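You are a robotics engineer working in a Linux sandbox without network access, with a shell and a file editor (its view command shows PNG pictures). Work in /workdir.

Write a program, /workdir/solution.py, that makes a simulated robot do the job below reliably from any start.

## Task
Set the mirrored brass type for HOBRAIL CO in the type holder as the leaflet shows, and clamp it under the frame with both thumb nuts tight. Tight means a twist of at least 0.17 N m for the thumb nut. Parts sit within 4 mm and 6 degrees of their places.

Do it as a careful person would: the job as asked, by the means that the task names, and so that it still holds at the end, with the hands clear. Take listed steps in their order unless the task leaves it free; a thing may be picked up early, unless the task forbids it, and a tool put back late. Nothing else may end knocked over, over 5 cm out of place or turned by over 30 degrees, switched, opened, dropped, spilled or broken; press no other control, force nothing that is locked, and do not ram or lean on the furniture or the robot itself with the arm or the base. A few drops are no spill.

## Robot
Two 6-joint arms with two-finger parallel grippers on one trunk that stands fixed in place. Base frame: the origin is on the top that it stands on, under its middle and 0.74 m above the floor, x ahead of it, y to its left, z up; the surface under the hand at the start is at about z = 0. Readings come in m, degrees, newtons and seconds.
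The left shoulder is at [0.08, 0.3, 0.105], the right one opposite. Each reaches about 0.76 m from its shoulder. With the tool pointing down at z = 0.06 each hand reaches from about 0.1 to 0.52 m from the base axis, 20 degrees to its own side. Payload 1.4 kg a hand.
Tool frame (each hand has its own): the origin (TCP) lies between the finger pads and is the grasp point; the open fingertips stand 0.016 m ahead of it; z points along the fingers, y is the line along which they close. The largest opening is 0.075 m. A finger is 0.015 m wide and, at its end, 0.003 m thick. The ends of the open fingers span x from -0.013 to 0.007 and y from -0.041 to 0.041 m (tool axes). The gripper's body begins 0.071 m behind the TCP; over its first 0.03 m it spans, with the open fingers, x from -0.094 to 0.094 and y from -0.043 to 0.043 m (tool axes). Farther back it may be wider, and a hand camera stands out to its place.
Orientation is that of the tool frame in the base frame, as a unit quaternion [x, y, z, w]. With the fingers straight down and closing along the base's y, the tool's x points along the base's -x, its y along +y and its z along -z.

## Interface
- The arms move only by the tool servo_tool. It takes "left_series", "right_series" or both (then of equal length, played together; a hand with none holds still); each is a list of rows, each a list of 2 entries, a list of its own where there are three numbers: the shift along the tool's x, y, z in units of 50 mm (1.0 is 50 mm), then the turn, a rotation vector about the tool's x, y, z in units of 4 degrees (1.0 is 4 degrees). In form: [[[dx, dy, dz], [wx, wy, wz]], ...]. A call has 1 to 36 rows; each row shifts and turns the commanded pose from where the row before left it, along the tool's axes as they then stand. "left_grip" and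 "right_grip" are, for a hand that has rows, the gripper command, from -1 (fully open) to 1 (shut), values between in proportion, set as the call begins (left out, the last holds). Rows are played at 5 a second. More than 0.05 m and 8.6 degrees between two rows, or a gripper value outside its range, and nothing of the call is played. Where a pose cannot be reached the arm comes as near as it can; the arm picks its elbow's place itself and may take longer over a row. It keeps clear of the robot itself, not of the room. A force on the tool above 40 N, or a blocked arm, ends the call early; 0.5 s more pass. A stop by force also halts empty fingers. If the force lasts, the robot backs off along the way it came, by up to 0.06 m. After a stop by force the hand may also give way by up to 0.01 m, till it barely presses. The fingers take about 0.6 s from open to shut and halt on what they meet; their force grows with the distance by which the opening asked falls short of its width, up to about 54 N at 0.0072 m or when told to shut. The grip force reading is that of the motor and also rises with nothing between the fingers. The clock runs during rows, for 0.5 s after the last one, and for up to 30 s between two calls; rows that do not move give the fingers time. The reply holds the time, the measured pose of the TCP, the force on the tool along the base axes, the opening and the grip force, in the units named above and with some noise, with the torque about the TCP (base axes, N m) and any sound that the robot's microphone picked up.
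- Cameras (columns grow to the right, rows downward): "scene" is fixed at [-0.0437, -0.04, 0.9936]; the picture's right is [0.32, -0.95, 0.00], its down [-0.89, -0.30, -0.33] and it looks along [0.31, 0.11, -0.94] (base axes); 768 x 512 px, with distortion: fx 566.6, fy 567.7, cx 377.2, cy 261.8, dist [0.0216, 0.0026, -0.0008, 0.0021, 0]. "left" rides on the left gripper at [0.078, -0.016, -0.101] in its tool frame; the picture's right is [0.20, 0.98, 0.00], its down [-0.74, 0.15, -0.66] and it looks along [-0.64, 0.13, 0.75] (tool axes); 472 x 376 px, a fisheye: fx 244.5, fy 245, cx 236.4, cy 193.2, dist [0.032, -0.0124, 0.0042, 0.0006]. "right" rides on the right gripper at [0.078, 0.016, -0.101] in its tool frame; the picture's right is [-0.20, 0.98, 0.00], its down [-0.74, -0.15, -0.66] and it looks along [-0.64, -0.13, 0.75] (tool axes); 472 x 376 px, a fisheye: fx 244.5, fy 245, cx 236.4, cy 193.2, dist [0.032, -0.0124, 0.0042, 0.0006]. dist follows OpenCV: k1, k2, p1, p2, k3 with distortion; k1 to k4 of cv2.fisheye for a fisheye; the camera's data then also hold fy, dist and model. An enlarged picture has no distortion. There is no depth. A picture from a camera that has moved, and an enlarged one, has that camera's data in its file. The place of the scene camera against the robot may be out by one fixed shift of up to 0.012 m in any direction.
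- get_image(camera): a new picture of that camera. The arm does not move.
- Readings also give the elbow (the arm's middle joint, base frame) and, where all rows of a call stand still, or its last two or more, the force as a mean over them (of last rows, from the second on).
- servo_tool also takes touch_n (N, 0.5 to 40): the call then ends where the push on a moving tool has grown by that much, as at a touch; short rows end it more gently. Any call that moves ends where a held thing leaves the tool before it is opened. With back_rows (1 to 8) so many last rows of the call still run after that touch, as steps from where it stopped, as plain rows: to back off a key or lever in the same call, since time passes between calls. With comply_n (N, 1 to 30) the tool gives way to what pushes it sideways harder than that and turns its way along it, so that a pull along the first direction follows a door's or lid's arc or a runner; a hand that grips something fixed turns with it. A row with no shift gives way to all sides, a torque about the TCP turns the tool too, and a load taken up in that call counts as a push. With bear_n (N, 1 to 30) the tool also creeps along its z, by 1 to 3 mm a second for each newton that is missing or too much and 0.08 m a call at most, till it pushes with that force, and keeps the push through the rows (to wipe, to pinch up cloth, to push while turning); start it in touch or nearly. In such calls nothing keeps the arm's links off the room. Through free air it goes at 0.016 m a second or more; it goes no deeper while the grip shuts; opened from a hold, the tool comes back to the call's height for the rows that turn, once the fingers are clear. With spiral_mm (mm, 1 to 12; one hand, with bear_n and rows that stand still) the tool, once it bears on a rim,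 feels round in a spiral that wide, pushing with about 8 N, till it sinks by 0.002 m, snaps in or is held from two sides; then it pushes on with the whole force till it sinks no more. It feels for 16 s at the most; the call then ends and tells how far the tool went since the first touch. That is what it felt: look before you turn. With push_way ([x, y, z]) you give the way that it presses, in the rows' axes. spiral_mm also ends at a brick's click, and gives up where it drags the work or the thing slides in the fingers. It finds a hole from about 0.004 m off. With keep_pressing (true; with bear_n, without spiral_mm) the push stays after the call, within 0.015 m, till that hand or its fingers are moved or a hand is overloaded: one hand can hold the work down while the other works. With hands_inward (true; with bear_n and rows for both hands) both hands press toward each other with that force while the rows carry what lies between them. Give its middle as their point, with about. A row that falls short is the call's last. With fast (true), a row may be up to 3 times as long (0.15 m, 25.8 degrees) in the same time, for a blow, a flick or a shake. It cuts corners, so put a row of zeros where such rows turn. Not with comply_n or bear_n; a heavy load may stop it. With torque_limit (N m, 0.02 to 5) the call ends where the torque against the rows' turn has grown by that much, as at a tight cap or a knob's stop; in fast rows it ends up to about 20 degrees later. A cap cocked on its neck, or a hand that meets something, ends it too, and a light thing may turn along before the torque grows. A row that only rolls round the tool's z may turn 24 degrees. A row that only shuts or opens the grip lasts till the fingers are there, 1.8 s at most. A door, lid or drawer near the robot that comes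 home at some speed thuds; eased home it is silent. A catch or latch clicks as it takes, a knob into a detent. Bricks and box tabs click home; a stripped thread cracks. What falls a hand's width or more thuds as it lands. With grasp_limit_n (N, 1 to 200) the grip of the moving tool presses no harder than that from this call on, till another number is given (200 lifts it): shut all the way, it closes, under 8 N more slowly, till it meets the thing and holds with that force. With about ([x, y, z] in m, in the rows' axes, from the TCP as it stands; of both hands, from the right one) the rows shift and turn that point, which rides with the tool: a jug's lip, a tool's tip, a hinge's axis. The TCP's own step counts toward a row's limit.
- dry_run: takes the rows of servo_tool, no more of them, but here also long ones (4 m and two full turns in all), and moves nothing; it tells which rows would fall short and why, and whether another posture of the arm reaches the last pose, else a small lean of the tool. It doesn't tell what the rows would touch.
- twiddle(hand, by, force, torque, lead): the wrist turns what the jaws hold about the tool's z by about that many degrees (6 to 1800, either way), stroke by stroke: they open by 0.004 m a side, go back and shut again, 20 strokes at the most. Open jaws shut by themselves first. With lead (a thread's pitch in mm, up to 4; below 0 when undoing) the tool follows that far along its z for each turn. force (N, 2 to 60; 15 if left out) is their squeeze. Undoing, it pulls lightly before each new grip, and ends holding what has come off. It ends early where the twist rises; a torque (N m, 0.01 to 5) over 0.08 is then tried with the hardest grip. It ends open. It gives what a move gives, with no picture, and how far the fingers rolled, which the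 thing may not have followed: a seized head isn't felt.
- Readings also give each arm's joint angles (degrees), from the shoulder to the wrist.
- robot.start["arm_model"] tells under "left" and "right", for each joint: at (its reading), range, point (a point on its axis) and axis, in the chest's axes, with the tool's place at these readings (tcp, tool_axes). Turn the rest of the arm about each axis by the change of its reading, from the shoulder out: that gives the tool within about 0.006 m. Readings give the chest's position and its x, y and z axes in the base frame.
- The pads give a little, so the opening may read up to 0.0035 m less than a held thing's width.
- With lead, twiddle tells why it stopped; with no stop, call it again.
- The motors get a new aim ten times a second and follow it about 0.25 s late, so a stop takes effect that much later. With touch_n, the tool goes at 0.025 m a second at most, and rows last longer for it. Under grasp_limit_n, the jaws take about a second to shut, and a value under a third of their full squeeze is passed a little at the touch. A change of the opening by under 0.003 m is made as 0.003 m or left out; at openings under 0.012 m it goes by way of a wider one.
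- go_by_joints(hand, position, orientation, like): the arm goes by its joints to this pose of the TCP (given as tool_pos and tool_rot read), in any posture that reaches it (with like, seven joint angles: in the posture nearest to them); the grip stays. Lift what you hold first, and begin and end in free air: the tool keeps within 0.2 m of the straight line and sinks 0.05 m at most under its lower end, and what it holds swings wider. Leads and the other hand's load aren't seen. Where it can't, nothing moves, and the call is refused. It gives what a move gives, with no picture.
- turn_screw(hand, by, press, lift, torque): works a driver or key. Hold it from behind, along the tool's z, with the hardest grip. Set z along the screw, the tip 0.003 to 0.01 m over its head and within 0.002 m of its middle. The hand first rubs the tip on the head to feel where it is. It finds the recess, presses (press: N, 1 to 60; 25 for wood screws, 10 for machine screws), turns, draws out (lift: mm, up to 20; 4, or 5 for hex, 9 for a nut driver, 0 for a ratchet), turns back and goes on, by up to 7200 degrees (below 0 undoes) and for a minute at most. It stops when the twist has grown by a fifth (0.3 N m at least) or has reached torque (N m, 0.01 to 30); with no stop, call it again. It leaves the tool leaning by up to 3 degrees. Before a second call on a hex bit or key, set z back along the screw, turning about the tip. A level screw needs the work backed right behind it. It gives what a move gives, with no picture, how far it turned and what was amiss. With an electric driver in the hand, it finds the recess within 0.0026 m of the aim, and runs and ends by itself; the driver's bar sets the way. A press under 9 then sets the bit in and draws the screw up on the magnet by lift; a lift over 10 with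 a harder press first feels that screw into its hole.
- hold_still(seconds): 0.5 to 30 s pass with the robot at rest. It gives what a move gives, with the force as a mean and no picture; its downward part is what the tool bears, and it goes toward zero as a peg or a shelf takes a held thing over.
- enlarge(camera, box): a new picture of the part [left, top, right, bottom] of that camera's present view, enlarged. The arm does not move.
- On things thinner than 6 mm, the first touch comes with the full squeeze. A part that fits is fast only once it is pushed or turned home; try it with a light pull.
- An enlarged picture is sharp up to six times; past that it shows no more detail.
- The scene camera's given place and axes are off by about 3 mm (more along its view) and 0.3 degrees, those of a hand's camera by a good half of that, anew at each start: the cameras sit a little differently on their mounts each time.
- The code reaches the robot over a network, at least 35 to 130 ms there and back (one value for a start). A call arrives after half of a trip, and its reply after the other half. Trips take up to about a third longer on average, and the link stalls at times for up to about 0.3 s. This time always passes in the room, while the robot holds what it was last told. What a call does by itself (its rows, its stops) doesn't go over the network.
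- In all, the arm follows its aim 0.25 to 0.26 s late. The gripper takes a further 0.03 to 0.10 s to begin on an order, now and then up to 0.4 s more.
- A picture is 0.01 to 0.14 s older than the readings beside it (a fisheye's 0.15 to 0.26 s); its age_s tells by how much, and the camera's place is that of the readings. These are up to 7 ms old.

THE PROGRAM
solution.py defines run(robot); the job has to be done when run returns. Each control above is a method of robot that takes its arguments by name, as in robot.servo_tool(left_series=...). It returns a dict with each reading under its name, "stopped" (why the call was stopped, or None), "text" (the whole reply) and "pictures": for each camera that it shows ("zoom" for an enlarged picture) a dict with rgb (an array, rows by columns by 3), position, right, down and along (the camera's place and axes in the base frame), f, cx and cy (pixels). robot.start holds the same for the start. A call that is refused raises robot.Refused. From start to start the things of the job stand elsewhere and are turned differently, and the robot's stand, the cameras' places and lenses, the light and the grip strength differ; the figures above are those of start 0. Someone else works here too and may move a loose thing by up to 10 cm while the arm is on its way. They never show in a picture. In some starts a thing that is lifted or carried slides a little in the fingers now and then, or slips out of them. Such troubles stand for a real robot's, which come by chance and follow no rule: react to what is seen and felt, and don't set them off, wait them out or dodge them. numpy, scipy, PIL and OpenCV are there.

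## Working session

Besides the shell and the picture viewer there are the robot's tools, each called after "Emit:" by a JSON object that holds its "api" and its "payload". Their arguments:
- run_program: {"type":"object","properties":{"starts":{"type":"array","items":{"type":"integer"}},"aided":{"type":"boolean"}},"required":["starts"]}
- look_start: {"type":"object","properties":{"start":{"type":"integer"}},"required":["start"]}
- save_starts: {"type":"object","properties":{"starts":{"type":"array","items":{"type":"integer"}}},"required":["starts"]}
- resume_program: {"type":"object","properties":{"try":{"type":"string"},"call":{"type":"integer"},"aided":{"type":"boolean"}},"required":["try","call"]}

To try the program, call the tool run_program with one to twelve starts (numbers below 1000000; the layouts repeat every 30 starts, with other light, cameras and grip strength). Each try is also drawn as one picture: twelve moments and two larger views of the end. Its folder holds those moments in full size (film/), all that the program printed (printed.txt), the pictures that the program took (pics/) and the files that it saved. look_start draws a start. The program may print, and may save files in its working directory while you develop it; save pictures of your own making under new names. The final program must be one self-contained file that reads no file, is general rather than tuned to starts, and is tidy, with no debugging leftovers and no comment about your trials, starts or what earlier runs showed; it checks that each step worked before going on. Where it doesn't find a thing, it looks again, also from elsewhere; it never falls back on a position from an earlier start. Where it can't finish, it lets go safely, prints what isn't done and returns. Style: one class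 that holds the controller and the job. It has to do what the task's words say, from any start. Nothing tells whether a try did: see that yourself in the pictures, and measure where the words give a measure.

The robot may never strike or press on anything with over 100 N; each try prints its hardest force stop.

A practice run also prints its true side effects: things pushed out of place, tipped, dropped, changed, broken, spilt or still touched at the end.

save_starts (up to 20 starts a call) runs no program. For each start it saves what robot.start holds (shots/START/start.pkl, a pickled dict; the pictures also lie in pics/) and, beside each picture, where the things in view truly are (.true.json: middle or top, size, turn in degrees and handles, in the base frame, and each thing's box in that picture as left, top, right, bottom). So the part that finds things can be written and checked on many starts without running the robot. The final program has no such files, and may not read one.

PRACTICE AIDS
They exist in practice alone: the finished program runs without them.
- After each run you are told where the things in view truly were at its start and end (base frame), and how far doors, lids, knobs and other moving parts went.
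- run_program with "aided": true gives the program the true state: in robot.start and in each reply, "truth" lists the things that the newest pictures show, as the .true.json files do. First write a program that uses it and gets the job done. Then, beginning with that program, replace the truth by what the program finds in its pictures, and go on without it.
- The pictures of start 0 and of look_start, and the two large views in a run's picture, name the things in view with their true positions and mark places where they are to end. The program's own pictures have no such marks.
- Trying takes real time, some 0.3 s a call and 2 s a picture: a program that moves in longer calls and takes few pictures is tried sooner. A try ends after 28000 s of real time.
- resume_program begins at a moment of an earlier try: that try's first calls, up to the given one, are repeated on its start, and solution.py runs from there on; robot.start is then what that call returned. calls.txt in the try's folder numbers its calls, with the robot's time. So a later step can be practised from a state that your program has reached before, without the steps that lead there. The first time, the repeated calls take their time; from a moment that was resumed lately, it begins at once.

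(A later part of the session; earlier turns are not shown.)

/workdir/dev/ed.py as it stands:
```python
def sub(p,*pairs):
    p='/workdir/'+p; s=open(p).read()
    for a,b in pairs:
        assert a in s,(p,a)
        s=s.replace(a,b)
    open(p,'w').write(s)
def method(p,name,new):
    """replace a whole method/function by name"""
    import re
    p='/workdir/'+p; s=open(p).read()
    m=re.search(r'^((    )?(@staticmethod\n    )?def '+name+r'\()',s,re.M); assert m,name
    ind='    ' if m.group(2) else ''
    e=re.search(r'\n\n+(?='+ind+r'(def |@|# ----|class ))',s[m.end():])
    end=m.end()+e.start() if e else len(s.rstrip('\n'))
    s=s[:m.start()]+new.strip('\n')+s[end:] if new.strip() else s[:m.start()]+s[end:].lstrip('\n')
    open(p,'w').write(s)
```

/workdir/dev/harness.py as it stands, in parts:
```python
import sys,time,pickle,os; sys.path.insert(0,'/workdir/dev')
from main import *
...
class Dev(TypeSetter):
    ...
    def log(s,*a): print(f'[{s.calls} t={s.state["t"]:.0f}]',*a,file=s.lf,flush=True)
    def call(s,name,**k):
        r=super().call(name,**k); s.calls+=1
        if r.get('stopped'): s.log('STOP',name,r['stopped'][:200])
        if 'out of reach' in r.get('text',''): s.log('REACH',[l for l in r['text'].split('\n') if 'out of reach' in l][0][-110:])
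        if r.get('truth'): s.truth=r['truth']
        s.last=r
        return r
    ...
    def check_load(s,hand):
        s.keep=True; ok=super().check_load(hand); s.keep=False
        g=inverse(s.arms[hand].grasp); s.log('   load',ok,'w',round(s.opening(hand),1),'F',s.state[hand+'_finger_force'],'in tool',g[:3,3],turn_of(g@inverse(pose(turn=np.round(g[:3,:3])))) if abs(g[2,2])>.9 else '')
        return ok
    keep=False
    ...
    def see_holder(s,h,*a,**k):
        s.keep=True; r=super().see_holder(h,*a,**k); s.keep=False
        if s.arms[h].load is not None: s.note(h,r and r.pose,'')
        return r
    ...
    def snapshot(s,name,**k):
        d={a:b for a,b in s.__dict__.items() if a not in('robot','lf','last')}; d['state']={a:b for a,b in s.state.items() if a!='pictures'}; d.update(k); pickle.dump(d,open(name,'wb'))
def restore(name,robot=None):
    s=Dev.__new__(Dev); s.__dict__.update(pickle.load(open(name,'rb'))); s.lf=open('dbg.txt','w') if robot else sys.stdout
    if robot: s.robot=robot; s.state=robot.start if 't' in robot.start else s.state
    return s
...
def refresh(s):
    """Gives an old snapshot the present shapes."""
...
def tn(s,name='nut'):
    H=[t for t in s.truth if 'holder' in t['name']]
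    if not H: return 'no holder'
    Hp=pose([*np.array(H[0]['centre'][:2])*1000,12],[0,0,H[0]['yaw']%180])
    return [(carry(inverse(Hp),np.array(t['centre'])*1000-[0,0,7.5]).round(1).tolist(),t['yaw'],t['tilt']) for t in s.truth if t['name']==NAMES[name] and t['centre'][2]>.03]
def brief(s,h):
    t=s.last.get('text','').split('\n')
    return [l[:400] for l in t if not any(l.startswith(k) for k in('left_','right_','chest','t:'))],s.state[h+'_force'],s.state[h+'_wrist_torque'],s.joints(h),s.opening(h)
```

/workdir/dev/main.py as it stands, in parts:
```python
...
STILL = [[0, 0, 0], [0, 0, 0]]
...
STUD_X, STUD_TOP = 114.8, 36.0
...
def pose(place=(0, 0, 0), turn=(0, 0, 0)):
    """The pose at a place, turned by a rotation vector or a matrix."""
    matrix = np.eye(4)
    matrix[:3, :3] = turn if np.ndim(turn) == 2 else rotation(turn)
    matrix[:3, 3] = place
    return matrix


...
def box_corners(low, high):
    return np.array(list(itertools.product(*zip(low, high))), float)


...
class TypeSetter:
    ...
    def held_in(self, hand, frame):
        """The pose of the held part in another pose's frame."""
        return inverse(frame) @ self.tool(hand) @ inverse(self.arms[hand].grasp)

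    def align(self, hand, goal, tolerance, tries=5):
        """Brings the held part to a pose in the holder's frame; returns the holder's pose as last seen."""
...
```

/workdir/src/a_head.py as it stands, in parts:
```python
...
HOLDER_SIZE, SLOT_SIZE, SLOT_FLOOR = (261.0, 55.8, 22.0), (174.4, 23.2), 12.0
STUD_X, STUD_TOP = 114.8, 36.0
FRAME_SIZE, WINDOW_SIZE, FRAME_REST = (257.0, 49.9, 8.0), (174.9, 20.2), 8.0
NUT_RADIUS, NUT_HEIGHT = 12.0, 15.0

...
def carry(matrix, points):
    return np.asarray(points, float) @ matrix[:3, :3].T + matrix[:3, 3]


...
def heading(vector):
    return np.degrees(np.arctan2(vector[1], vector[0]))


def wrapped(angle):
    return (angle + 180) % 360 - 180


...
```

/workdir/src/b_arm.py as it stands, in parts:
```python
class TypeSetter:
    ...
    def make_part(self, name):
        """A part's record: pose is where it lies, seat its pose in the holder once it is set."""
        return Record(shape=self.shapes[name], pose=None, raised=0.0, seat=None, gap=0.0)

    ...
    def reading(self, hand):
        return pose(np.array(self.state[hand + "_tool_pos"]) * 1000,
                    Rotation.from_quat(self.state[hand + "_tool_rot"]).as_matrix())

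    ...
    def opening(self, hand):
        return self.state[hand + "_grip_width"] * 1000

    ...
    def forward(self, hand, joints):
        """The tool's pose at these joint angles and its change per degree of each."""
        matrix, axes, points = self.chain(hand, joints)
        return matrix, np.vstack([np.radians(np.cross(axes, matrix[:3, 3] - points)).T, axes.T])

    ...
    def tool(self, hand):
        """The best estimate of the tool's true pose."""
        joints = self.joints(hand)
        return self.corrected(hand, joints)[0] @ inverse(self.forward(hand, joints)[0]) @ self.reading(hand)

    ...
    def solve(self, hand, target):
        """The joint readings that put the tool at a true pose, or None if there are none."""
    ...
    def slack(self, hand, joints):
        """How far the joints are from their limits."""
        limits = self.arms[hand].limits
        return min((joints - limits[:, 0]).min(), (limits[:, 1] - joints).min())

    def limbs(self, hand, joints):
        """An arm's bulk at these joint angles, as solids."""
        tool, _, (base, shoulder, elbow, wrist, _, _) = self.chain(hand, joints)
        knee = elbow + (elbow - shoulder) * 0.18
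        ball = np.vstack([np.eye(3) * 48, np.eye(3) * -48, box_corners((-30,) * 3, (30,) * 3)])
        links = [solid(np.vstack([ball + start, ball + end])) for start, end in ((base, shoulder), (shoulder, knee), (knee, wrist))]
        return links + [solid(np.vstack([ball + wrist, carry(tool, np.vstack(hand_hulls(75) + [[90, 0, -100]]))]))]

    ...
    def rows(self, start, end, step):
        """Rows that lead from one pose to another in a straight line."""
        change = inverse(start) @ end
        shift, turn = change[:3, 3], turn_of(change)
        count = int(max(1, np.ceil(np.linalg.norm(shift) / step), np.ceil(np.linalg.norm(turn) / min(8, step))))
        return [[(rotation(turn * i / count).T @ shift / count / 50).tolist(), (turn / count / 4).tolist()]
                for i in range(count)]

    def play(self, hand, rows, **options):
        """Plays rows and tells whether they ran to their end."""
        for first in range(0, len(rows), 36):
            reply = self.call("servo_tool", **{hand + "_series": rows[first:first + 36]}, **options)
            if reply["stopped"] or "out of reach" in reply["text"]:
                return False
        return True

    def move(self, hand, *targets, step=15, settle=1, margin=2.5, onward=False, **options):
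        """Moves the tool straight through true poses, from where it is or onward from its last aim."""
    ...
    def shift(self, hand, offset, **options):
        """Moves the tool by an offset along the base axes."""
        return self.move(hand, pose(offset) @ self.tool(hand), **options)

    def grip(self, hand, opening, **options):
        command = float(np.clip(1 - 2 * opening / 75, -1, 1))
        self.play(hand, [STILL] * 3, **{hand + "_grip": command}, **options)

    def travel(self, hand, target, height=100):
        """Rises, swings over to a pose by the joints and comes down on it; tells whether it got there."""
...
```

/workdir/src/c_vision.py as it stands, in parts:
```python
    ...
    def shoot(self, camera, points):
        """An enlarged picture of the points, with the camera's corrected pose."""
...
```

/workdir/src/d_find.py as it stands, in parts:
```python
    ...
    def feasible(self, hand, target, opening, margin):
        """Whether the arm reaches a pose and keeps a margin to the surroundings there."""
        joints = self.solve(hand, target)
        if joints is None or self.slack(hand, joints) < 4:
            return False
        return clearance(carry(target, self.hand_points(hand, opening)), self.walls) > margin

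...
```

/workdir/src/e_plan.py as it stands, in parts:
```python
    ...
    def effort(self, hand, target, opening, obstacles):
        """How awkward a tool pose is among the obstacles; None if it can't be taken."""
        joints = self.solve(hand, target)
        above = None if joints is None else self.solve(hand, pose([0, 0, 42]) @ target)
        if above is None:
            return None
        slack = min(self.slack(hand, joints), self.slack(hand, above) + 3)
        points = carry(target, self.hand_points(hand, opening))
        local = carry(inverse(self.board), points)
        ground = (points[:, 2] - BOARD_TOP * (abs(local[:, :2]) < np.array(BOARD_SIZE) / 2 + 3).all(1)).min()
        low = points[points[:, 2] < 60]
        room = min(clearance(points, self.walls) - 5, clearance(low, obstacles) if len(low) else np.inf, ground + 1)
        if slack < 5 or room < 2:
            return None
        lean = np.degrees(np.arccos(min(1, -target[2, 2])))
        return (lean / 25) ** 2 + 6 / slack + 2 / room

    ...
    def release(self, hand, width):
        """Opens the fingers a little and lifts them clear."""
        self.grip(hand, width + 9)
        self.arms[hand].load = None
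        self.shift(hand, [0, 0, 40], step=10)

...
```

```bash
cd /workdir && cat > solution.py <<'E'
import sys; sys.path.insert(0,'/workdir/dev')
from harness import *
def run(robot):
    s=refresh(restore('/workdir/runs/018_start1/snap685.pkl',robot)); hand='left'; arm=s.arms[hand]
    def rep(tag):
        b=brief(s,hand); s.check_load(hand); f=s.see_holder(hand); s.log(tag,b[:2],b[3][5],tn(s)); return f
    home=s.tool(hand); g0=arm.grasp.copy()
    for off in ((1,0),(0,1.5),(-2,0),(0,-2.5),(3,0),(0,4)):
        s.log('=== offset',off)
        s.move(hand,pose([0,0,12])@home,step=8); s.check_load(hand)
        seat=pose([STUD_X+off[0],off[1],36])
        s.align(hand,pose([0,0,6])@seat,[.4,.4,1.5,1,1,20],7)
        s.play(hand,[STILL]*8,bear_n=3); rep('bear')
        s.play(hand,[[[0,0,0],[0,0,3]]]*16+[STILL],bear_n=3); rep('rolled')
        s.shift(hand,[0,0,6],step=3); f=rep('pulled')
        s.shift(hand,[0,0,0],step=3)
        if s.held_in(hand,f.pose)[2,3]<40.5:
            s.play(hand,[[[0,0,4/50],[0,0,0]]]+[[[0,0,0],[0,0,-3]]]*16+[STILL]); s.call('twiddle',hand=hand,by=-360,force=15,lead=-1); rep('undone')
            s.grip(hand,0,grasp_limit_n=30)
        s.shift(hand,[0,0,12],step=3)
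        s.travel(hand,pose([0,0,20])@home)
        if s.opening(hand)<10: break
        s.check_load(hand)
E
```

```text
(no output)
```

Emit:
{"api": "resume_program", "payload": {"try": "018_start1", "call": 685, "aided": true}}

```text
start 1: the program ran to its end; ended at 1061 s after 27 calls; force stops 0; side effects: none; picture: runs/022_start1/film.png
truly, at the start (base frame, m): type holder middle [0.238, 0.018, 0.03], turned -108.0 degrees; letter h block middle [0.195, -0.214, 0.024], turned -19.0 degrees; letter o block middle [0.319, 0.417, 0.024], turned -143.0 degrees; letter b block middle [0.428, -0.162, 0.024], turned -102.0 degrees; letter r block middle [0.406, 0.411, 0.024], turned -139.0 degrees; letter a block middle [0.2, 0.303, 0.024], turned -160.0 degrees; letter i block middle [0.493, 0.01, 0.024], turned -126.0 degrees; letter l block middle [0.448, 0.112, 0.024], turned -32.0 degrees; spacer block middle [0.185, 0.338, 0.024], turned -98.0 degrees; letter c block middle [0.34, -0.208, 0.024], turned 144.0 degrees; letter o block middle [0.491, 0.097, 0.024], turned 173.0 degrees; clamp frame middle [0.38, 0.09, 0.024], turned -90.0 degrees; thumb nut middle [0.439, 0.197, 0.02], turned 96.0 degrees; thumb nut middle [0.412, -0.079, 0.02], turned 61.0 degrees; type board middle [0.345, 0.09, 0.01], turned -90.0 degrees; blue t-shirt middle [0.282, -0.519, 0.032], its own corners (two of the hem, then the upper outer ends) [[0.361, -0.515, 0.001], [0.289, -0.523, 0.001], [0.233, -0.421, 0.001], [0.337, -0.596, 0.001]], the middle of its top edge [0.198, -0.497, 0.005], 20% lying open
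truly, at the end (base frame, m): type holder middle [0.236, 0.018, 0.03], turned -107.0 degrees; letter h block middle [0.214, -0.056, 0.036], turned 73.0 degrees; letter o block middle [0.26, 0.091, 0.036], turned 73.0 degrees; letter b block middle [0.225, -0.02, 0.036], turned -107.0 degrees; letter r block middle [0.229, -0.005, 0.036], turned -107.0 degrees; letter a block middle [0.235, 0.013, 0.036], turned -107.0 degrees; letter i block middle [0.24, 0.03, 0.036], turned -107.0 degrees; letter l block middle [0.244, 0.042, 0.036], turned -107.0 degrees; spacer block middle [0.248, 0.055, 0.036], turned 73.0 degrees; letter c block middle [0.253, 0.071, 0.036], turned -107.0 degrees; letter o block middle [0.219, -0.038, 0.036], turned 73.0 degrees; clamp frame middle [0.237, 0.019, 0.038], turned -108.0 degrees; thumb nut middle [0.271, 0.128, 0.055], turned 68.0 degrees; thumb nut middle [0.412, -0.079, 0.02], turned 61.0 degrees; type board middle [0.345, 0.09, 0.01], turned -90.0 degrees; blue t-shirt middle [0.282, -0.519, 0.032], its own corners (two of the hem, then the upper outer ends) [[0.361, -0.515, 0.001], [0.289, -0.523, 0.001], [0.233, -0.421, 0.001], [0.337, -0.596, 0.001]], the middle of its top edge [0.198, -0.497, 0.005], 20% lying open
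```

```bash
cd /workdir && grep -v " fit \|load" runs/022_start1/dbg.txt | grep -B1 -E "===|bear|rolled|pulled|undone|STOP" | grep -v "^--" | sed -E "s/left joints allow a turn about the tool's z of//; s/ +/ /g" | cut -c1-170; cat runs/022_start1/printed.txt | tail
```

```text
[685 t=961] === offset (1, 0)
[699 t=970] at [115.1 -2.1 38.4] [-0.1 0.2 -0.2] F [0.2, 0.1, 2.4] TRUE [115.41 -2.46 36.5 ] tilt 1
[699 t=970] bear ([": [230.0, -10.0]"], [0.2, 0.1, 2.4]) 102.2 [([115.4, -2.5, 36.5], -73.0, 1)]
[702 t=975] at [116.9 -0.5 37.7] [ 0.1 0.3 -11.7] F [0.7, 0.5, 2.7] TRUE [114.79 -0.56 35.5 ] tilt 0
[702 t=975] rolled ([": [40.0, -200.0]"], [0.7, 0.5, 2.7]) -72.2 [([114.8, -0.6, 35.5], 100.0, 0)]
[705 t=976] at [116.7 -0.6 37.7] [ -0.1 0.3 -11.8] F [-0.3, 0.5, -2.6] TRUE [114.79 -0.56 35.5 ] tilt 0
[705 t=976] pulled ([": [40.0, -200.0]"], [-0.3, 0.5, -2.6]) -72.3 [([114.8, -0.6, 35.5], 100.0, 0)]
[708 t=1054] STOP twiddle the grip shut on nothing
[709 t=1054] at [119.5 -19.9 35.4] [ -2.4 -5.2 -79. ] F [-1.0, 1.1, 0.6] TRUE [115.43 -1.31 35.5 ] tilt 0
[709 t=1054] undone (['fingers rolled: -269.0', 'strokes: 6', 'stopped: the grip shut on nothing'], [-1.0, 1.1, 0.6]) 27.3 [([115.4, -1.3, 35.5], 68.0, 0)]
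```

```bash
cd /workdir && python3 - <<'E'
import sys; sys.path.insert(0,'dev')
from ed import *
# self-collision
sub('src/b_arm.py',('''    def limbs(self''','''    def base_room(self, hand, target):
        """How far the hand at a tool pose stays from what the robot allows near the arm's own base."""
        arm = self.arms[hand]
        balls = carry(target, [[88, -16 * arm.side, -84], [-19, 33, -63], [-19, -33, -63]])
        offsets = np.c_[balls[:, :2] - arm.points[0, :2], np.maximum(0, balls[:, 2] - 110)]
        return (np.linalg.norm(offsets, axis=1) - [82, 113, 113]).min()

    def limbs(self'''))
sub('src/d_find.py',('if joints is None or self.slack(hand, joints) < 4:','if joints is None or self.slack(hand, joints) < 4 or self.base_room(hand, target) < 0:'))
sub('src/e_plan.py',('ground + 1)\n','ground + 1,\n                   self.base_room(hand, target) + 2)\n'))
open('src/g_nuts.py','w').write('''
    # ---- The nuts ----

    def swing(self, hand, centre):
        """The widest run of falling yaws of a nut at centre through which the hand can turn it."""
        runs, last = [], None
        for yaw in range(720, 0, -10):
            target = self.holder.pose @ pose(centre, [0, 0, yaw]) @ self.arms[hand].grasp
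            joints = self.solve(hand, target) if self.feasible(hand, target, 40, 8) else None
            if joints is not None:
                if last is None or abs(joints - last).max() > 40:
                    runs.append([])
                runs[-1].append(yaw)
            last = joints
        return max(runs, key=len, default=[])

    def twist(self, hand, holder, centre, yaws, **options):
        """Turns the hand about a nut's axis through the yaws; returns how far it got, in degrees."""
        grasp, before = self.arms[hand].grasp, self.joints(hand)
        self.move(hand, *[holder @ pose(centre, [0, 0, yaw]) @ grasp for yaw in yaws], onward=True, **options)
        change = self.joints(hand) - before
        return abs(change @ self.forward(hand, before)[1][5])

    def start_nut(self, hand, nut, x):
        """Sets the held nut on a stud and gives it a first turn; tells whether it then holds against a light pull."""
        arm, yaws = self.arms[hand], self.swing(hand, [x, 0, STUD_TOP])

        def at(z, offset=(0, 0)):
            return pose([x + offset[0], offset[1], STUD_TOP + z], [0, 0, yaws[0]])

        for attempt in range(5 if len(yaws) > 5 else 0):
            offset = self.random.normal(0, 0.8, 2) * (attempt > 1)
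            self.travel(hand, self.holder.pose @ at(25) @ arm.grasp, 100 if attempt == 0 else 85)
            if not self.check_load(hand) or not self.see_holder(hand, 40, learn=True):
                return False
            holder = self.align(hand, at(12, offset), [1.5, 1.5, 2, 1, 1, 8])
            holder = holder if holder is None else self.align(hand, at(4, offset), [0.6, 0.6, 1.2, 1, 1, 8], 7)
            if holder is None:
                return False
            self.play(hand, [STILL] * 8, bear_n=3)
            nut.turned = self.twist(hand, holder, at(4, offset)[:3, 3], yaws[1:], bear_n=3)
            before = self.tool(hand)[2, 3]
            self.shift(hand, [0, 0, 7], step=3)
            rise = self.tool(hand)[2, 3] - before
            self.trace("NUT start", nut.turned, rise)
            if rise < 2.5:
                self.play(hand, self.rows(self.tool(hand), pose([0, 0, -6]) @ self.tool(hand), 3))
                return True
        return False

    def run_nut_down(self, hand, nut, x):
        """Turns a started nut stroke by stroke until it has twice withstood the twist; tells whether it is tight."""
        arm, stops = self.arms[hand], 0
        arm.load, arm.grasp = None, nut.shape.grasps[0].pose
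        for _ in range(40):
            centre = [x, 0, max(FRAME_TOP, STUD_TOP - 0.5 - nut.turned / 360 * PITCH)]
            nut.seat = pose(centre)
            self.grip(hand, nut.shape.width + 14)
            yaws = self.swing(hand, centre)
            now = heading(self.held_in(hand, self.holder.pose)[:3, 0])
            here = int(np.argmin(abs(wrapped(np.array(yaws) - now))))
            first = min(here, max(0, len(yaws) - 12)) if stops else 0
            self.move(hand, *[self.holder.pose @ pose(centre, [0, 0, yaw]) @ arm.grasp for yaw in yaws[first:here + 1][::-1]])
            holder = self.align(hand, pose([0, 0, 1]) @ pose(centre, [0, 0, yaws[first]]), [1.3, 1.3, 1.3, 1.2, 1.2, 8])
            if holder is None:
                return False
            self.grip(hand, 0, grasp_limit_n=45)
            if abs(self.opening(hand) + 1 - nut.shape.width) > 2.5:
                continue
            arm.aim = self.forward(hand, self.solve(hand, holder @ pose([0, 0, 1]) @ pose(centre, [0, 0, yaws[first]]) @ arm.grasp))[0]
            turned = self.twist(hand, holder, np.add(centre, [0, 0, 1]), yaws[first + 1:],
                                step=2.5 if stops else 8, torque_limit=0.27 if stops else 0.12)
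            nut.turned += turned
            stops = stops + 1 if self.state["stopped"] else 0
            self.trace("NUT stroke", turned, nut.turned, stops, self.state[hand + "_wrist_torque"], self.state[hand + "_force"])
            if stops >= 3 and turned < 25:
                return True
        return False
''')
sub('src/a_head.py',('NUT_RADIUS, NUT_HEIGHT = 12.0, 15.0','FRAME_TOP = HOLDER_SIZE[2] + FRAME_SIZE[2]\nNUT_RADIUS, NUT_HEIGHT, PITCH = 12.0, 15.0, 1.0'))
sub('src/b_arm.py',('seat=None, gap=0.0)','seat=None, gap=0.0, turned=0.0)'))
sub('dev/harness.py',("    keep=False\n","    keep=False\n    def trace(s,*a): s.log(*[np.round(x,2) if isinstance(x,float) else x for x in a],tn(s) if 'NUT' in a[0] else '')\n"))
E
dev/build.sh
cat > solution.py <<'E'
import sys; sys.path.insert(0,'/workdir/dev')
from harness import *
def run(robot):
    s=refresh(restore('/workdir/runs/018_start1/snap685.pkl',robot)); hand='left'; arm=s.arms[hand]
    nut=[n for n in s.nuts if n is arm.load][0]
    if s.start_nut(hand,nut,STUD_X):
        s.log('NUT',s.run_nut_down(hand,nut,STUD_X)); s.release(hand,24); s.see_holder(hand); s.log(tn(s))
    s.snapshot(f'snap{s.calls}.pkl')
E
```

```text
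(no output)
```

Emit:
{"api": "resume_program", "payload": {"try": "018_start1", "call": 685, "aided": true}}

```text
start 1: the program ran to its end; ended at 1247 s after 136 calls; force stops 0; side effects: none; picture: runs/023_start1/film.png
truly, at the start (base frame, m): type holder middle [0.238, 0.018, 0.03], turned -108.0 degrees; letter h block middle [0.195, -0.214, 0.024], turned -19.0 degrees; letter o block middle [0.319, 0.417, 0.024], turned -143.0 degrees; letter b block middle [0.428, -0.162, 0.024], turned -102.0 degrees; letter r block middle [0.406, 0.411, 0.024], turned -139.0 degrees; letter a block middle [0.2, 0.303, 0.024], turned -160.0 degrees; letter i block middle [0.493, 0.01, 0.024], turned -126.0 degrees; letter l block middle [0.448, 0.112, 0.024], turned -32.0 degrees; spacer block middle [0.185, 0.338, 0.024], turned -98.0 degrees; letter c block middle [0.34, -0.208, 0.024], turned 144.0 degrees; letter o block middle [0.491, 0.097, 0.024], turned 173.0 degrees; clamp frame middle [0.38, 0.09, 0.024], turned -90.0 degrees; thumb nut middle [0.439, 0.197, 0.02], turned 96.0 degrees; thumb nut middle [0.412, -0.079, 0.02], turned 61.0 degrees; type board middle [0.345, 0.09, 0.01], turned -90.0 degrees; blue t-shirt middle [0.282, -0.519, 0.032], its own corners (two of the hem, then the upper outer ends) [[0.361, -0.515, 0.001], [0.289, -0.523, 0.001], [0.233, -0.421, 0.001], [0.337, -0.596, 0.001]], the middle of its top edge [0.198, -0.497, 0.005], 20% lying open
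truly, at the end (base frame, m): type holder middle [0.238, 0.018, 0.03], turned -108.0 degrees; letter h block middle [0.214, -0.056, 0.036], turned 72.0 degrees; letter o block middle [0.262, 0.09, 0.036], turned 72.0 degrees; letter b block middle [0.226, -0.021, 0.036], turned -108.0 degrees; letter r block middle [0.231, -0.006, 0.036], turned -108.0 degrees; letter a block middle [0.237, 0.013, 0.036], turned -108.0 degrees; letter i block middle [0.242, 0.029, 0.036], turned -108.0 degrees; letter l block middle [0.246, 0.041, 0.036], turned -108.0 degrees; spacer block middle [0.25, 0.054, 0.036], turned 72.0 degrees; letter c block middle [0.256, 0.07, 0.036], turned -108.0 degrees; letter o block middle [0.22, -0.038, 0.036], turned 72.0 degrees; clamp frame middle [0.238, 0.018, 0.038], turned -108.0 degrees; thumb nut middle [0.274, 0.126, 0.049], turned 22.0 degrees; thumb nut middle [0.412, -0.079, 0.02], turned 61.0 degrees; type board middle [0.345, 0.09, 0.01], turned -90.0 degrees; blue t-shirt middle [0.282, -0.519, 0.032], its own corners (two of the hem, then the upper outer ends) [[0.361, -0.515, 0.001], [0.289, -0.523, 0.001], [0.233, -0.421, 0.001], [0.337, -0.596, 0.001]], the middle of its top edge [0.198, -0.497, 0.005], 20% lying open
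```

```bash
cd /workdir && grep -v "load" runs/023_start1/dbg.txt | sed -E "s/ +/ /g" | cut -c1-150 | head -90; cat runs/023_start1/printed.txt | tail
```

```text
[687 t=963] 290 fit left nut sc 0.94 sh 0.81 st 0.5 [-0.3 0. -0.5 -0.6 0.1 -0. ] err [ -4.73 -11.24] yaw -35.2 tz 0.076 tilt 1
[687 t=963] 291 fit left nut sc 0.93 sh 0.81 st 0.4 [-0.3 -0. -0.5 -0.6 0.1 -0. ] err [ -4.74 -11.26] yaw -35.2 tz 0.076 tilt 1
[688 t=963] 292 fit x3 left holder sc 0.85 sh 0.40 st 0.9 [0. 0.2 0.5 0.2 0.3 0. ] err [ -4.3 -10.62] yaw 0.0 tz 0.03 tilt 0
[688 t=963] at [115.1 0.2 58.5] [-0.1 0.7 9.7] F [1.0, 0.3, -0.2] TRUE [115.74 -0.25 56.5 ] tilt 1
[689 t=963] 293 fit x3 left holder sc 0.86 sh 0.40 st 0.9 [ 0. -0.1 0.5 0.2 0.3 0. ] err [ -4.26 -10.69] yaw 0.1 tz 0.03 tilt 0
[689 t=963] at [115.1 0.2 58.5] [-0.1 0.7 9.7] F [1.0, 0.3, -0.2] TRUE [115.74 -0.25 56.5 ] tilt 1
[691 t=965] 294 fit x2 left holder sc 0.87 sh 0.39 st 1.1 [ 0.1 -0.2 0.5 0.2 0.4 -0. ] err [ -4.23 -10.86] yaw 0.0 tz 0.03 tilt 0
[691 t=965] at [114.7 1.6 48.4] [-0.2 -0.1 10.3] F [0.3, 0.9, -0.3] TRUE [114.48 0.4 46.5 ] tilt 1
[693 t=966] 295 fit x2 left holder sc 0.87 sh 0.39 st 1.6 [1.5 0.5 0.8 0.2 0.4 0.1] err [ -2.83 -10.12] yaw 0.2 tz 0.03 tilt 0
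[693 t=966] at [114.3 1.8 47. ] [ 0.1 -0.1 10.1] F [-1.2, 1.0, -1.2] TRUE [114.48 0.4 45.5 ] tilt 1
[695 t=968] 296 fit x3 left holder sc 0.85 sh 0.40 st 1.8 [1.1 0.6 0.2 0.3 0.6 0.3] err [ -3.16 -10.06] yaw 0.3 tz 0.03 tilt 0
[695 t=968] at [114.1 -1.3 48.7] [-0.1 -0.2 9.8] F [-0.2, -0.5, -1.1] TRUE [114.15 -1.82 46.5 ] tilt 1
[696 t=968] 297 fit x3 left holder sc 0.85 sh 0.40 st 1.9 [1.1 0.6 0.3 0.3 0.7 0.3] err [ -3.2 -10.07] yaw 0.3 tz 0.03 tilt 0
[696 t=968] at [114.1 -1.3 48.6] [-0.2 -0.2 9.8] F [-0.2, -0.5, -1.1] TRUE [114.15 -1.82 46.5 ] tilt 1
[698 t=970] 298 fit x3 left holder sc 0.85 sh 0.38 st 1.8 [1.2 0.1 0.5 0.2 0.6 0.2] err [ -3.1 -10.47] yaw 0.3 tz 0.03 tilt 0
[698 t=970] at [115.4 -1.3 41.5] [-0.2 0.1 9.9] F [0.1, -0.2, -0.9] TRUE [115.41 -2.46 39.5 ] tilt 1
[700 t=971] 299 fit x2 left holder sc 0.87 sh 0.38 st 1.6 [ 0.8 -0.1 0.6 0.2 0.6 0.2] err [ -3.51 -10.72] yaw 0.2 tz 0.03 tilt 0
[700 t=971] at [115.5 -0.3 39.9] [-0.1 0. 9.8] F [0.1, -0.2, 0.1] TRUE [116.05 -1.2 37.5 ] tilt 1
[702 t=972] 300 fit x3 left holder sc 0.85 sh 0.38 st 1.7 [-0.2 -0.7 0.7 0.2 0.7 0. ] err [ -4.53 -11.35] yaw 0.0 tz 0.03 tilt 0
[702 t=972] at [115.7 -0.7 39.7] [-0. -0. 10.5] F [0.5, -0.2, 0.1] TRUE [116.05 -1.2 37.5 ] tilt 1
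[704 t=973] 301 fit x2 left holder sc 0.86 sh 0.38 st 1.6 [-0.1 -0.8 0.5 0.2 0.6 -0. ] err [ -4.35 -11.45] yaw 0.0 tz 0.03 tilt 0
[704 t=973] at [114.6 0.1 40. ] [ 0. -0.1 10.3] F [0.5, -0.1, -0.3] TRUE [114.79 -0.56 37.5 ] tilt 1
[708 t=988] NUT start 239.12 0.18 [([114.8, -0.6, 35.5], 64.0, 0)]
[713 t=1002] 302 fit x4 left holder sc 0.84 sh 0.41 st 1.5 [ 0.2 -0.9 0.8 0.4 0.3 0. ] err [ -4.14 -11.56] yaw 0.1 tz 0.03 tilt 0
[715 t=1004] 303 fit x4 left holder sc 0.83 sh 0.42 st 1.5 [ 0.1 -0.5 0.6 0.4 0.3 -0. ] err [ -4.17 -11.16] yaw 0.0 tz 0.03 tilt 0
[717 t=1005] 304 fit x4 left holder sc 0.84 sh 0.41 st 1.7 [ 0.3 -0.4 0.5 0.4 0.5 0. ] err [ -4. -11.04] yaw 0.0 tz 0.03 tilt 0
[720 t=1018] NUT stroke 238.68 477.81 0 [-0.17, -0.09, 0.01] [-0.2, 0.9, -0.1] [([114.8, -0.6, 34.5], -173.0, 0)]
[724 t=1031] 305 fit x3 left holder sc 0.84 sh 0.41 st 1.4 [ 0.3 -0.7 0.8 0.4 0.3 0. ] err [ -3.95 -11.3 ] yaw 0.1 tz 0.03 tilt 0
[726 t=1032] 306 fit x3 left holder sc 0.85 sh 0.41 st 1.4 [ 0.3 -0.5 0.6 0.4 0.2 -0.1] err [ -3.98 -11.11] yaw -0.0 tz 0.03 tilt 0
[728 t=1034] 307 fit x4 left holder sc 0.83 sh 0.41 st 1.6 [ 0.1 -0.3 0.7 0.4 0.4 -0. ] err [ -4.16 -10.91] yaw 0.0 tz 0.03 tilt 0
[730 t=1035] 308 fit x4 left holder sc 0.83 sh 0.41 st 1.8 [ 0.3 -0.3 0.6 0.4 0.5 -0. ] err [ -4.02 -10.89] yaw 0.0 tz 0.03 tilt 0
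[733 t=1049] NUT stroke 238.56 716.37 0 [-0.19, -0.06, -0.01] [0.4, 1.4, 0.4] [([114.8, -0.6, 33.5], -51.0, 0)]
[737 t=1062] 309 fit x3 left holder sc 0.84 sh 0.41 st 1.4 [ 1. -0.4 0.6 0.4 0.1 0.1] err [ -3.34 -11.01] yaw 0.1 tz 0.03 tilt 0
[739 t=1063] 310 fit x4 left holder sc 0.84 sh 0.41 st 1.7 [ 0.2 -1.2 0.7 0.4 0.3 -0.1] err [ -4.05 -11.79] yaw -0.0 tz 0.03 tilt 0
[741 t=1065] 311 fit x3 left holder sc 0.84 sh 0.42 st 1.7 [1.5 0. 0.7 0.4 0.3 0.2] err [ -2.83 -10.6 ] yaw 0.2 tz 0.03 tilt 0
[744 t=1078] NUT stroke 238.9 955.27 0 [-0.11, 0.01, 0.03] [1.1, 0.5, -0.2] [([114.8, -0.6, 33.5], 69.0, 0)]
[748 t=1091] 312 fit x3 left holder sc 0.85 sh 0.40 st 1.6 [ 0.2 -1.2 0.6 0.4 0.3 -0. ] err [ -4.06 -11.83] yaw 0.0 tz 0.03 tilt 0
[750 t=1092] 313 fit x3 left holder sc 0.84 sh 0.41 st 1.6 [ 1.3 -0.4 0.9 0.4 0.1 0.1] err [ -3.01 -11.04] yaw 0.1 tz 0.03 tilt 0
[752 t=1093] 314 fit x4 left holder sc 0.83 sh 0.42 st 1.6 [ 0.7 -0.3 0.8 0.4 0.4 0. ] err [ -3.64 -10.96] yaw 0.1 tz 0.03 tilt 0
[755 t=1106] NUT stroke 238.52 1193.79 0 [-0.09, -0.01, 0.01] [0.2, 1.5, 0.7] [([114.8, -0.6, 32.5], -171.0, 0)]
[759 t=1119] 315 fit x3 left holder sc 0.85 sh 0.41 st 1.6 [ 0.5 -0.6 0.7 0.4 0.3 -0. ] err [ -3.82 -11.27] yaw 0.0 tz 0.03 tilt 0
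[761 t=1120] 316 fit x3 left holder sc 0.85 sh 0.41 st 1.4 [ 0.5 -0.7 0.5 0.4 0.2 -0. ] err [ -3.84 -11.31] yaw 0.0 tz 0.03 tilt 0
[763 t=1122] 317 fit x4 left holder sc 0.84 sh 0.42 st 1.8 [1. 0.1 0.4 0.5 0.4 0.1] err [ -3.29 -10.57] yaw 0.2 tz 0.03 tilt 0
[765 t=1123] 318 fit x3 left holder sc 0.84 sh 0.42 st 1.8 [1.6 0. 0.6 0.5 0.4 0.2] err [ -2.72 -10.58] yaw 0.2 tz 0.03 tilt 0
[768 t=1136] NUT stroke 238.77 1432.56 0 [-0.23, -0.09, -0.02] [0.0, 0.3, -0.9] [([114.8, -0.6, 31.5], -51.0, 0)]
[772 t=1149] 319 fit x4 left holder sc 0.84 sh 0.40 st 1.5 [ 0.3 -1. 0.5 0.4 0.2 -0.1] err [ -3.99 -11.58] yaw -0.0 tz 0.03 tilt 0
[774 t=1150] 320 fit x3 left holder sc 0.84 sh 0.41 st 1.4 [ 0.3 -0.5 0.6 0.4 0.2 -0. ] err [ -3.95 -11.17] yaw -0.0 tz 0.03 tilt 0
[776 t=1152] 321 fit x4 left holder sc 0.84 sh 0.41 st 1.6 [ 0.6 -0.5 0.5 0.5 0.4 0. ] err [ -3.66 -11.08] yaw 0.0 tz 0.03 tilt 0
[778 t=1153] 322 fit x3 left holder sc 0.84 sh 0.41 st 1.9 [1.5 0.1 0.7 0.5 0.4 0.2] err [ -2.82 -10.5 ] yaw 0.3 tz 0.03 tilt 0
[781 t=1166] NUT stroke 238.58 1671.14 0 [-0.03, 0.03, 0.03] [0.6, -0.3, 0.9] [([114.8, -0.6, 31.5], 69.0, 0)]
[785 t=1179] 323 fit x3 left holder sc 0.84 sh 0.40 st 1.6 [ 0.6 -0.8 0.5 0.4 0.3 0. ] err [ -3.69 -11.4 ] yaw 0.1 tz 0.03 tilt 0
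[787 t=1180] 324 fit x3 left holder sc 0.84 sh 0.41 st 1.5 [ 0.4 -0.7 0.6 0.4 0.2 -0.1] err [ -3.94 -11.3 ] yaw -0.0 tz 0.03 tilt 0
[789 t=1182] 325 fit x4 left holder sc 0.84 sh 0.42 st 1.6 [ 0.8 -0.7 0.4 0.4 0.3 0. ] err [ -3.52 -11.31] yaw 0.1 tz 0.03 tilt 0
[792 t=1197] NUT stroke 239.22 1910.36 0 [0.01, -0.09, 0.03] [0.4, 0.1, 0.1] [([114.8, -0.6, 30.5], -172.0, 0)]
[796 t=1210] 326 fit x3 left holder sc 0.84 sh 0.40 st 1.6 [ 0.4 -1.1 0.6 0.4 0.3 -0.1] err [ -3.9 -11.69] yaw -0.0 tz 0.03 tilt 0
[798 t=1211] 327 fit x3 left holder sc 0.85 sh 0.40 st 1.4 [ 0.2 -0.8 0.5 0.4 0.2 -0.1] err [ -4.09 -11.38] yaw -0.0 tz 0.03 tilt 0
[800 t=1213] 328 fit x4 left holder sc 0.84 sh 0.41 st 1.7 [ 0.3 -0.4 0.5 0.4 0.4 -0. ] err [ -3.98 -10.99] yaw -0.0 tz 0.03 tilt 0
[802 t=1223] STOP servo_tool stopped in row 32 (left hand): the torque grew by the amount asked; the commanded pose is now the measured one
[802 t=1223] NUT stroke 153.79 2064.15 1 [0.06, 0.14, -0.01] [-0.1, -0.3, 0.6] [([113.8, -0.9, 29.5], 34.0, 0)]
[805 t=1226] 329 fit x9 left holder sc 0.73 sh 0.25 st 2.6 [ 2.2 0.7 3.4 -0.7 0.2 0.1] err [-2.05 -9.89] yaw 0.1 tz 0.03 tilt 0
[807 t=1228] 330 fit x9 left holder sc 0.73 sh 0.26 st 2.6 [ 1.1 -0.1 3.7 -0.7 0.4 0. ] err [ -3.21 -10.71] yaw 0.0 tz 0.03 tilt 0
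[809 t=1230] 331 fit x9 left holder sc 0.73 sh 0.25 st 2.3 [ 2.1 0.4 3. -0.5 0.3 0.2] err [ -2.18 -10.2 ] yaw 0.2 tz 0.03 tilt 0
[811 t=1235] STOP servo_tool stopped in row 7 (left hand): the torque grew by the amount asked; the commanded pose is now the measured one
[811 t=1235] NUT stroke 11.48 2075.62 2 [-0.08, 0.13, 0.04] [-0.6, -0.9, 0.2] [([113.8, -0.9, 29.5], 22.0, 0)]
[814 t=1238] 332 fit x9 left holder sc 0.71 sh 0.24 st 2.4 [ 2.8 0.2 3.2 -0.5 0.2 0.2] err [ -1.51 -10.43] yaw 0.3 tz 0.03 tilt 0
[816 t=1240] 333 fit x9 left holder sc 0.74 sh 0.25 st 2.3 [ 2.5 0.2 3. -0.5 0.2 0.2] err [ -1.77 -10.42] yaw 0.3 tz 0.03 tilt 0
[818 t=1244] STOP servo_tool stopped in row 4 (left hand): the torque grew by the amount asked; the commanded pose is now the measured one
[818 t=1244] NUT stroke 6.17 2081.79 3 [-0.03, 0.07, 0.0] [0.0, 0.1, -0.8] [([113.8, -0.9, 29.5], 22.0, 0)]
[818 t=1244] NUT True
[821 t=1247] 334 fit x7 left holder sc 0.76 sh 0.35 st 2.6 [ 1. 0.3 3.5 -0.5 0.5 0. ] err [ -3.3 -10.37] yaw 0.1 tz 0.03 tilt 0
[821 t=1247] [([113.8, -0.9, 29.5], 22.0, 0)]
```

```bash
cd /workdir && cat > solution.py <<'E'
import sys; sys.path.insert(0,'/workdir/dev')
from harness import *
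def run(robot):
    s=refresh(restore('/workdir/runs/023_start1/snap821.pkl',robot)); hand='left'; arm=s.arms[hand]; s.calls=818
    def rep(tag):
        b=brief(s,hand); s.shoot(hand,carry(s.holder.pose,[STUD_X,0,36])+box_corners((-25,-25,-10),(25,25,20))); s.log(tag,b[1],b[2],b[3][5],round(heading(s.reading(hand)[:3,0]),1),tn(s))
    s.play(hand,[STILL]*5); rep('0')
    for k in range(14):
        s.play(hand,[[[0,0,0],[0,0,.25]]]*2); s.play(hand,[STILL]*5); rep(2*k+2)
        if abs(s.state['left_wrist_torque'][2])>.42: break
E
```

```text
(no output)
```

Emit:
{"api": "resume_program", "payload": {"try": "023_start1", "call": 818, "aided": true}}

```text
start 1: the program ran to its end; ended at 1283 s after 44 calls; force stops 0; side effects: type nut0 is still touched; picture: runs/024_start1/film.png
truly, at the start (base frame, m): type holder middle [0.238, 0.018, 0.03], turned -108.0 degrees; letter h block middle [0.195, -0.214, 0.024], turned -19.0 degrees; letter o block middle [0.319, 0.417, 0.024], turned -143.0 degrees; letter b block middle [0.428, -0.162, 0.024], turned -102.0 degrees; letter r block middle [0.406, 0.411, 0.024], turned -139.0 degrees; letter a block middle [0.2, 0.303, 0.024], turned -160.0 degrees; letter i block middle [0.493, 0.01, 0.024], turned -126.0 degrees; letter l block middle [0.448, 0.112, 0.024], turned -32.0 degrees; spacer block middle [0.185, 0.338, 0.024], turned -98.0 degrees; letter c block middle [0.34, -0.208, 0.024], turned 144.0 degrees; letter o block middle [0.491, 0.097, 0.024], turned 173.0 degrees; clamp frame middle [0.38, 0.09, 0.024], turned -90.0 degrees; thumb nut middle [0.439, 0.197, 0.02], turned 96.0 degrees; thumb nut middle [0.412, -0.079, 0.02], turned 61.0 degrees; type board middle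 [0.345, 0.09, 0.01], turned -90.0 degrees; blue t-shirt middle [0.282, -0.519, 0.032], its own corners (two of the hem, then the upper outer ends) [[0.361, -0.515, 0.001], [0.289, -0.523, 0.001], [0.233, -0.421, 0.001], [0.337, -0.596, 0.001]], the middle of its top edge [0.198, -0.497, 0.005], 20% lying open
truly, at the end (base frame, m): type holder middle [0.238, 0.018, 0.03], turned -108.0 degrees; letter h block middle [0.214, -0.056, 0.036], turned 72.0 degrees; letter o block middle [0.262, 0.09, 0.036], turned 72.0 degrees; letter b block middle [0.226, -0.021, 0.036], turned -108.0 degrees; letter r block middle [0.231, -0.006, 0.036], turned -108.0 degrees; letter a block middle [0.237, 0.013, 0.036], turned -108.0 degrees; letter i block middle [0.242, 0.029, 0.036], turned -108.0 degrees; letter l block middle [0.246, 0.041, 0.036], turned -108.0 degrees; spacer block middle [0.25, 0.054, 0.036], turned 72.0 degrees; letter c block middle [0.256, 0.07, 0.036], turned -108.0 degrees; letter o block middle [0.22, -0.038, 0.036], turned 72.0 degrees; clamp frame middle [0.238, 0.018, 0.038], turned -108.0 degrees; thumb nut middle [0.274, 0.126, 0.049], turned 12.0 degrees; thumb nut middle [0.412, -0.079, 0.02], turned 61.0 degrees; type board middle [0.345, 0.09, 0.01], turned -90.0 degrees; blue t-shirt middle [0.282, -0.519, 0.032], its own corners (two of the hem, then the upper outer ends) [[0.361, -0.515, 0.001], [0.289, -0.523, 0.001], [0.233, -0.421, 0.001], [0.337, -0.596, 0.001]], the middle of its top edge [0.198, -0.497, 0.005], 20% lying open
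```

```bash
cd /workdir && cut -c1-150 runs/024_start1/dbg.txt; cat runs/024_start1/printed.txt | tail
```

```text
[820 t=1245] 0 [0.4, 0.1, 0.0] [0.0, -0.02, 0.04] -13.8 126.4 [([113.8, -0.9, 29.5], 22.0, 0)]
[823 t=1248] 2 [0.4, -0.3, -0.6] [0.02, -0.02, 0.1] -14.1 126.0 [([113.8, -0.9, 29.5], 22.0, 0)]
[826 t=1251] 4 [-0.5, 0.0, 0.9] [0.02, -0.06, 0.17] -15.2 124.7 [([114.8, -0.6, 29.5], 21.0, 0)]
[829 t=1253] 6 [-0.3, -0.7, 1.1] [0.01, -0.08, 0.2] -16.6 123.1 [([114.8, -0.6, 29.5], 20.0, 0)]
[832 t=1256] 8 [0.6, -1.1, 0.9] [0.04, -0.09, 0.18] -18.3 121.3 [([114.8, -0.6, 29.5], 19.0, 0)]
[835 t=1259] 10 [-0.5, -1.3, 1.1] [0.09, -0.24, 0.26] -19.9 119.5 [([114.8, -0.6, 29.5], 18.0, 0)]
[838 t=1261] 12 [0.4, 0.3, 1.4] [0.0, -0.07, 0.24] -21.8 117.3 [([114.8, -0.6, 29.5], 17.0, 0)]
[841 t=1264] 14 [-0.4, -0.6, 1.0] [-0.02, 0.05, 0.27] -23.5 115.4 [([114.8, -0.6, 29.5], 15.0, 0)]
[844 t=1267] 16 [-1.0, -0.4, 0.8] [0.02, -0.13, 0.28] -25.2 113.2 [([114.8, -0.6, 29.5], 14.0, 0)]
[847 t=1269] 18 [-1.0, -1.2, 0.3] [-0.02, -0.1, 0.25] -27.0 111.2 [([114.8, -0.6, 29.5], 14.0, 0)]
[850 t=1272] 20 [-0.4, -1.7, 0.5] [-0.01, -0.03, 0.22] -28.9 109.1 [([114.8, -0.6, 29.5], 13.0, 0)]
[853 t=1275] 22 [-0.6, 0.0, 0.1] [0.01, -0.07, 0.2] -30.7 107.1 [([114.8, -0.6, 29.5], 13.0, 0)]
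[856 t=1277] 24 [-0.6, 0.0, -0.1] [-0.01, -0.09, 0.21] -32.7 104.8 [([114.8, -0.6, 29.5], 13.0, 0)]
[859 t=1280] 26 [-0.5, -0.2, 0.7] [-0.01, -0.04, 0.18] -34.6 102.7 [([113.8, -0.9, 29.5], 12.0, 0)]
[862 t=1283] 28 [0.8, -0.2, 1.3] [-0.05, -0.02, 0.18] -36.3 100.7 [([113.8, -0.9, 29.5], 12.0, 0)]
```

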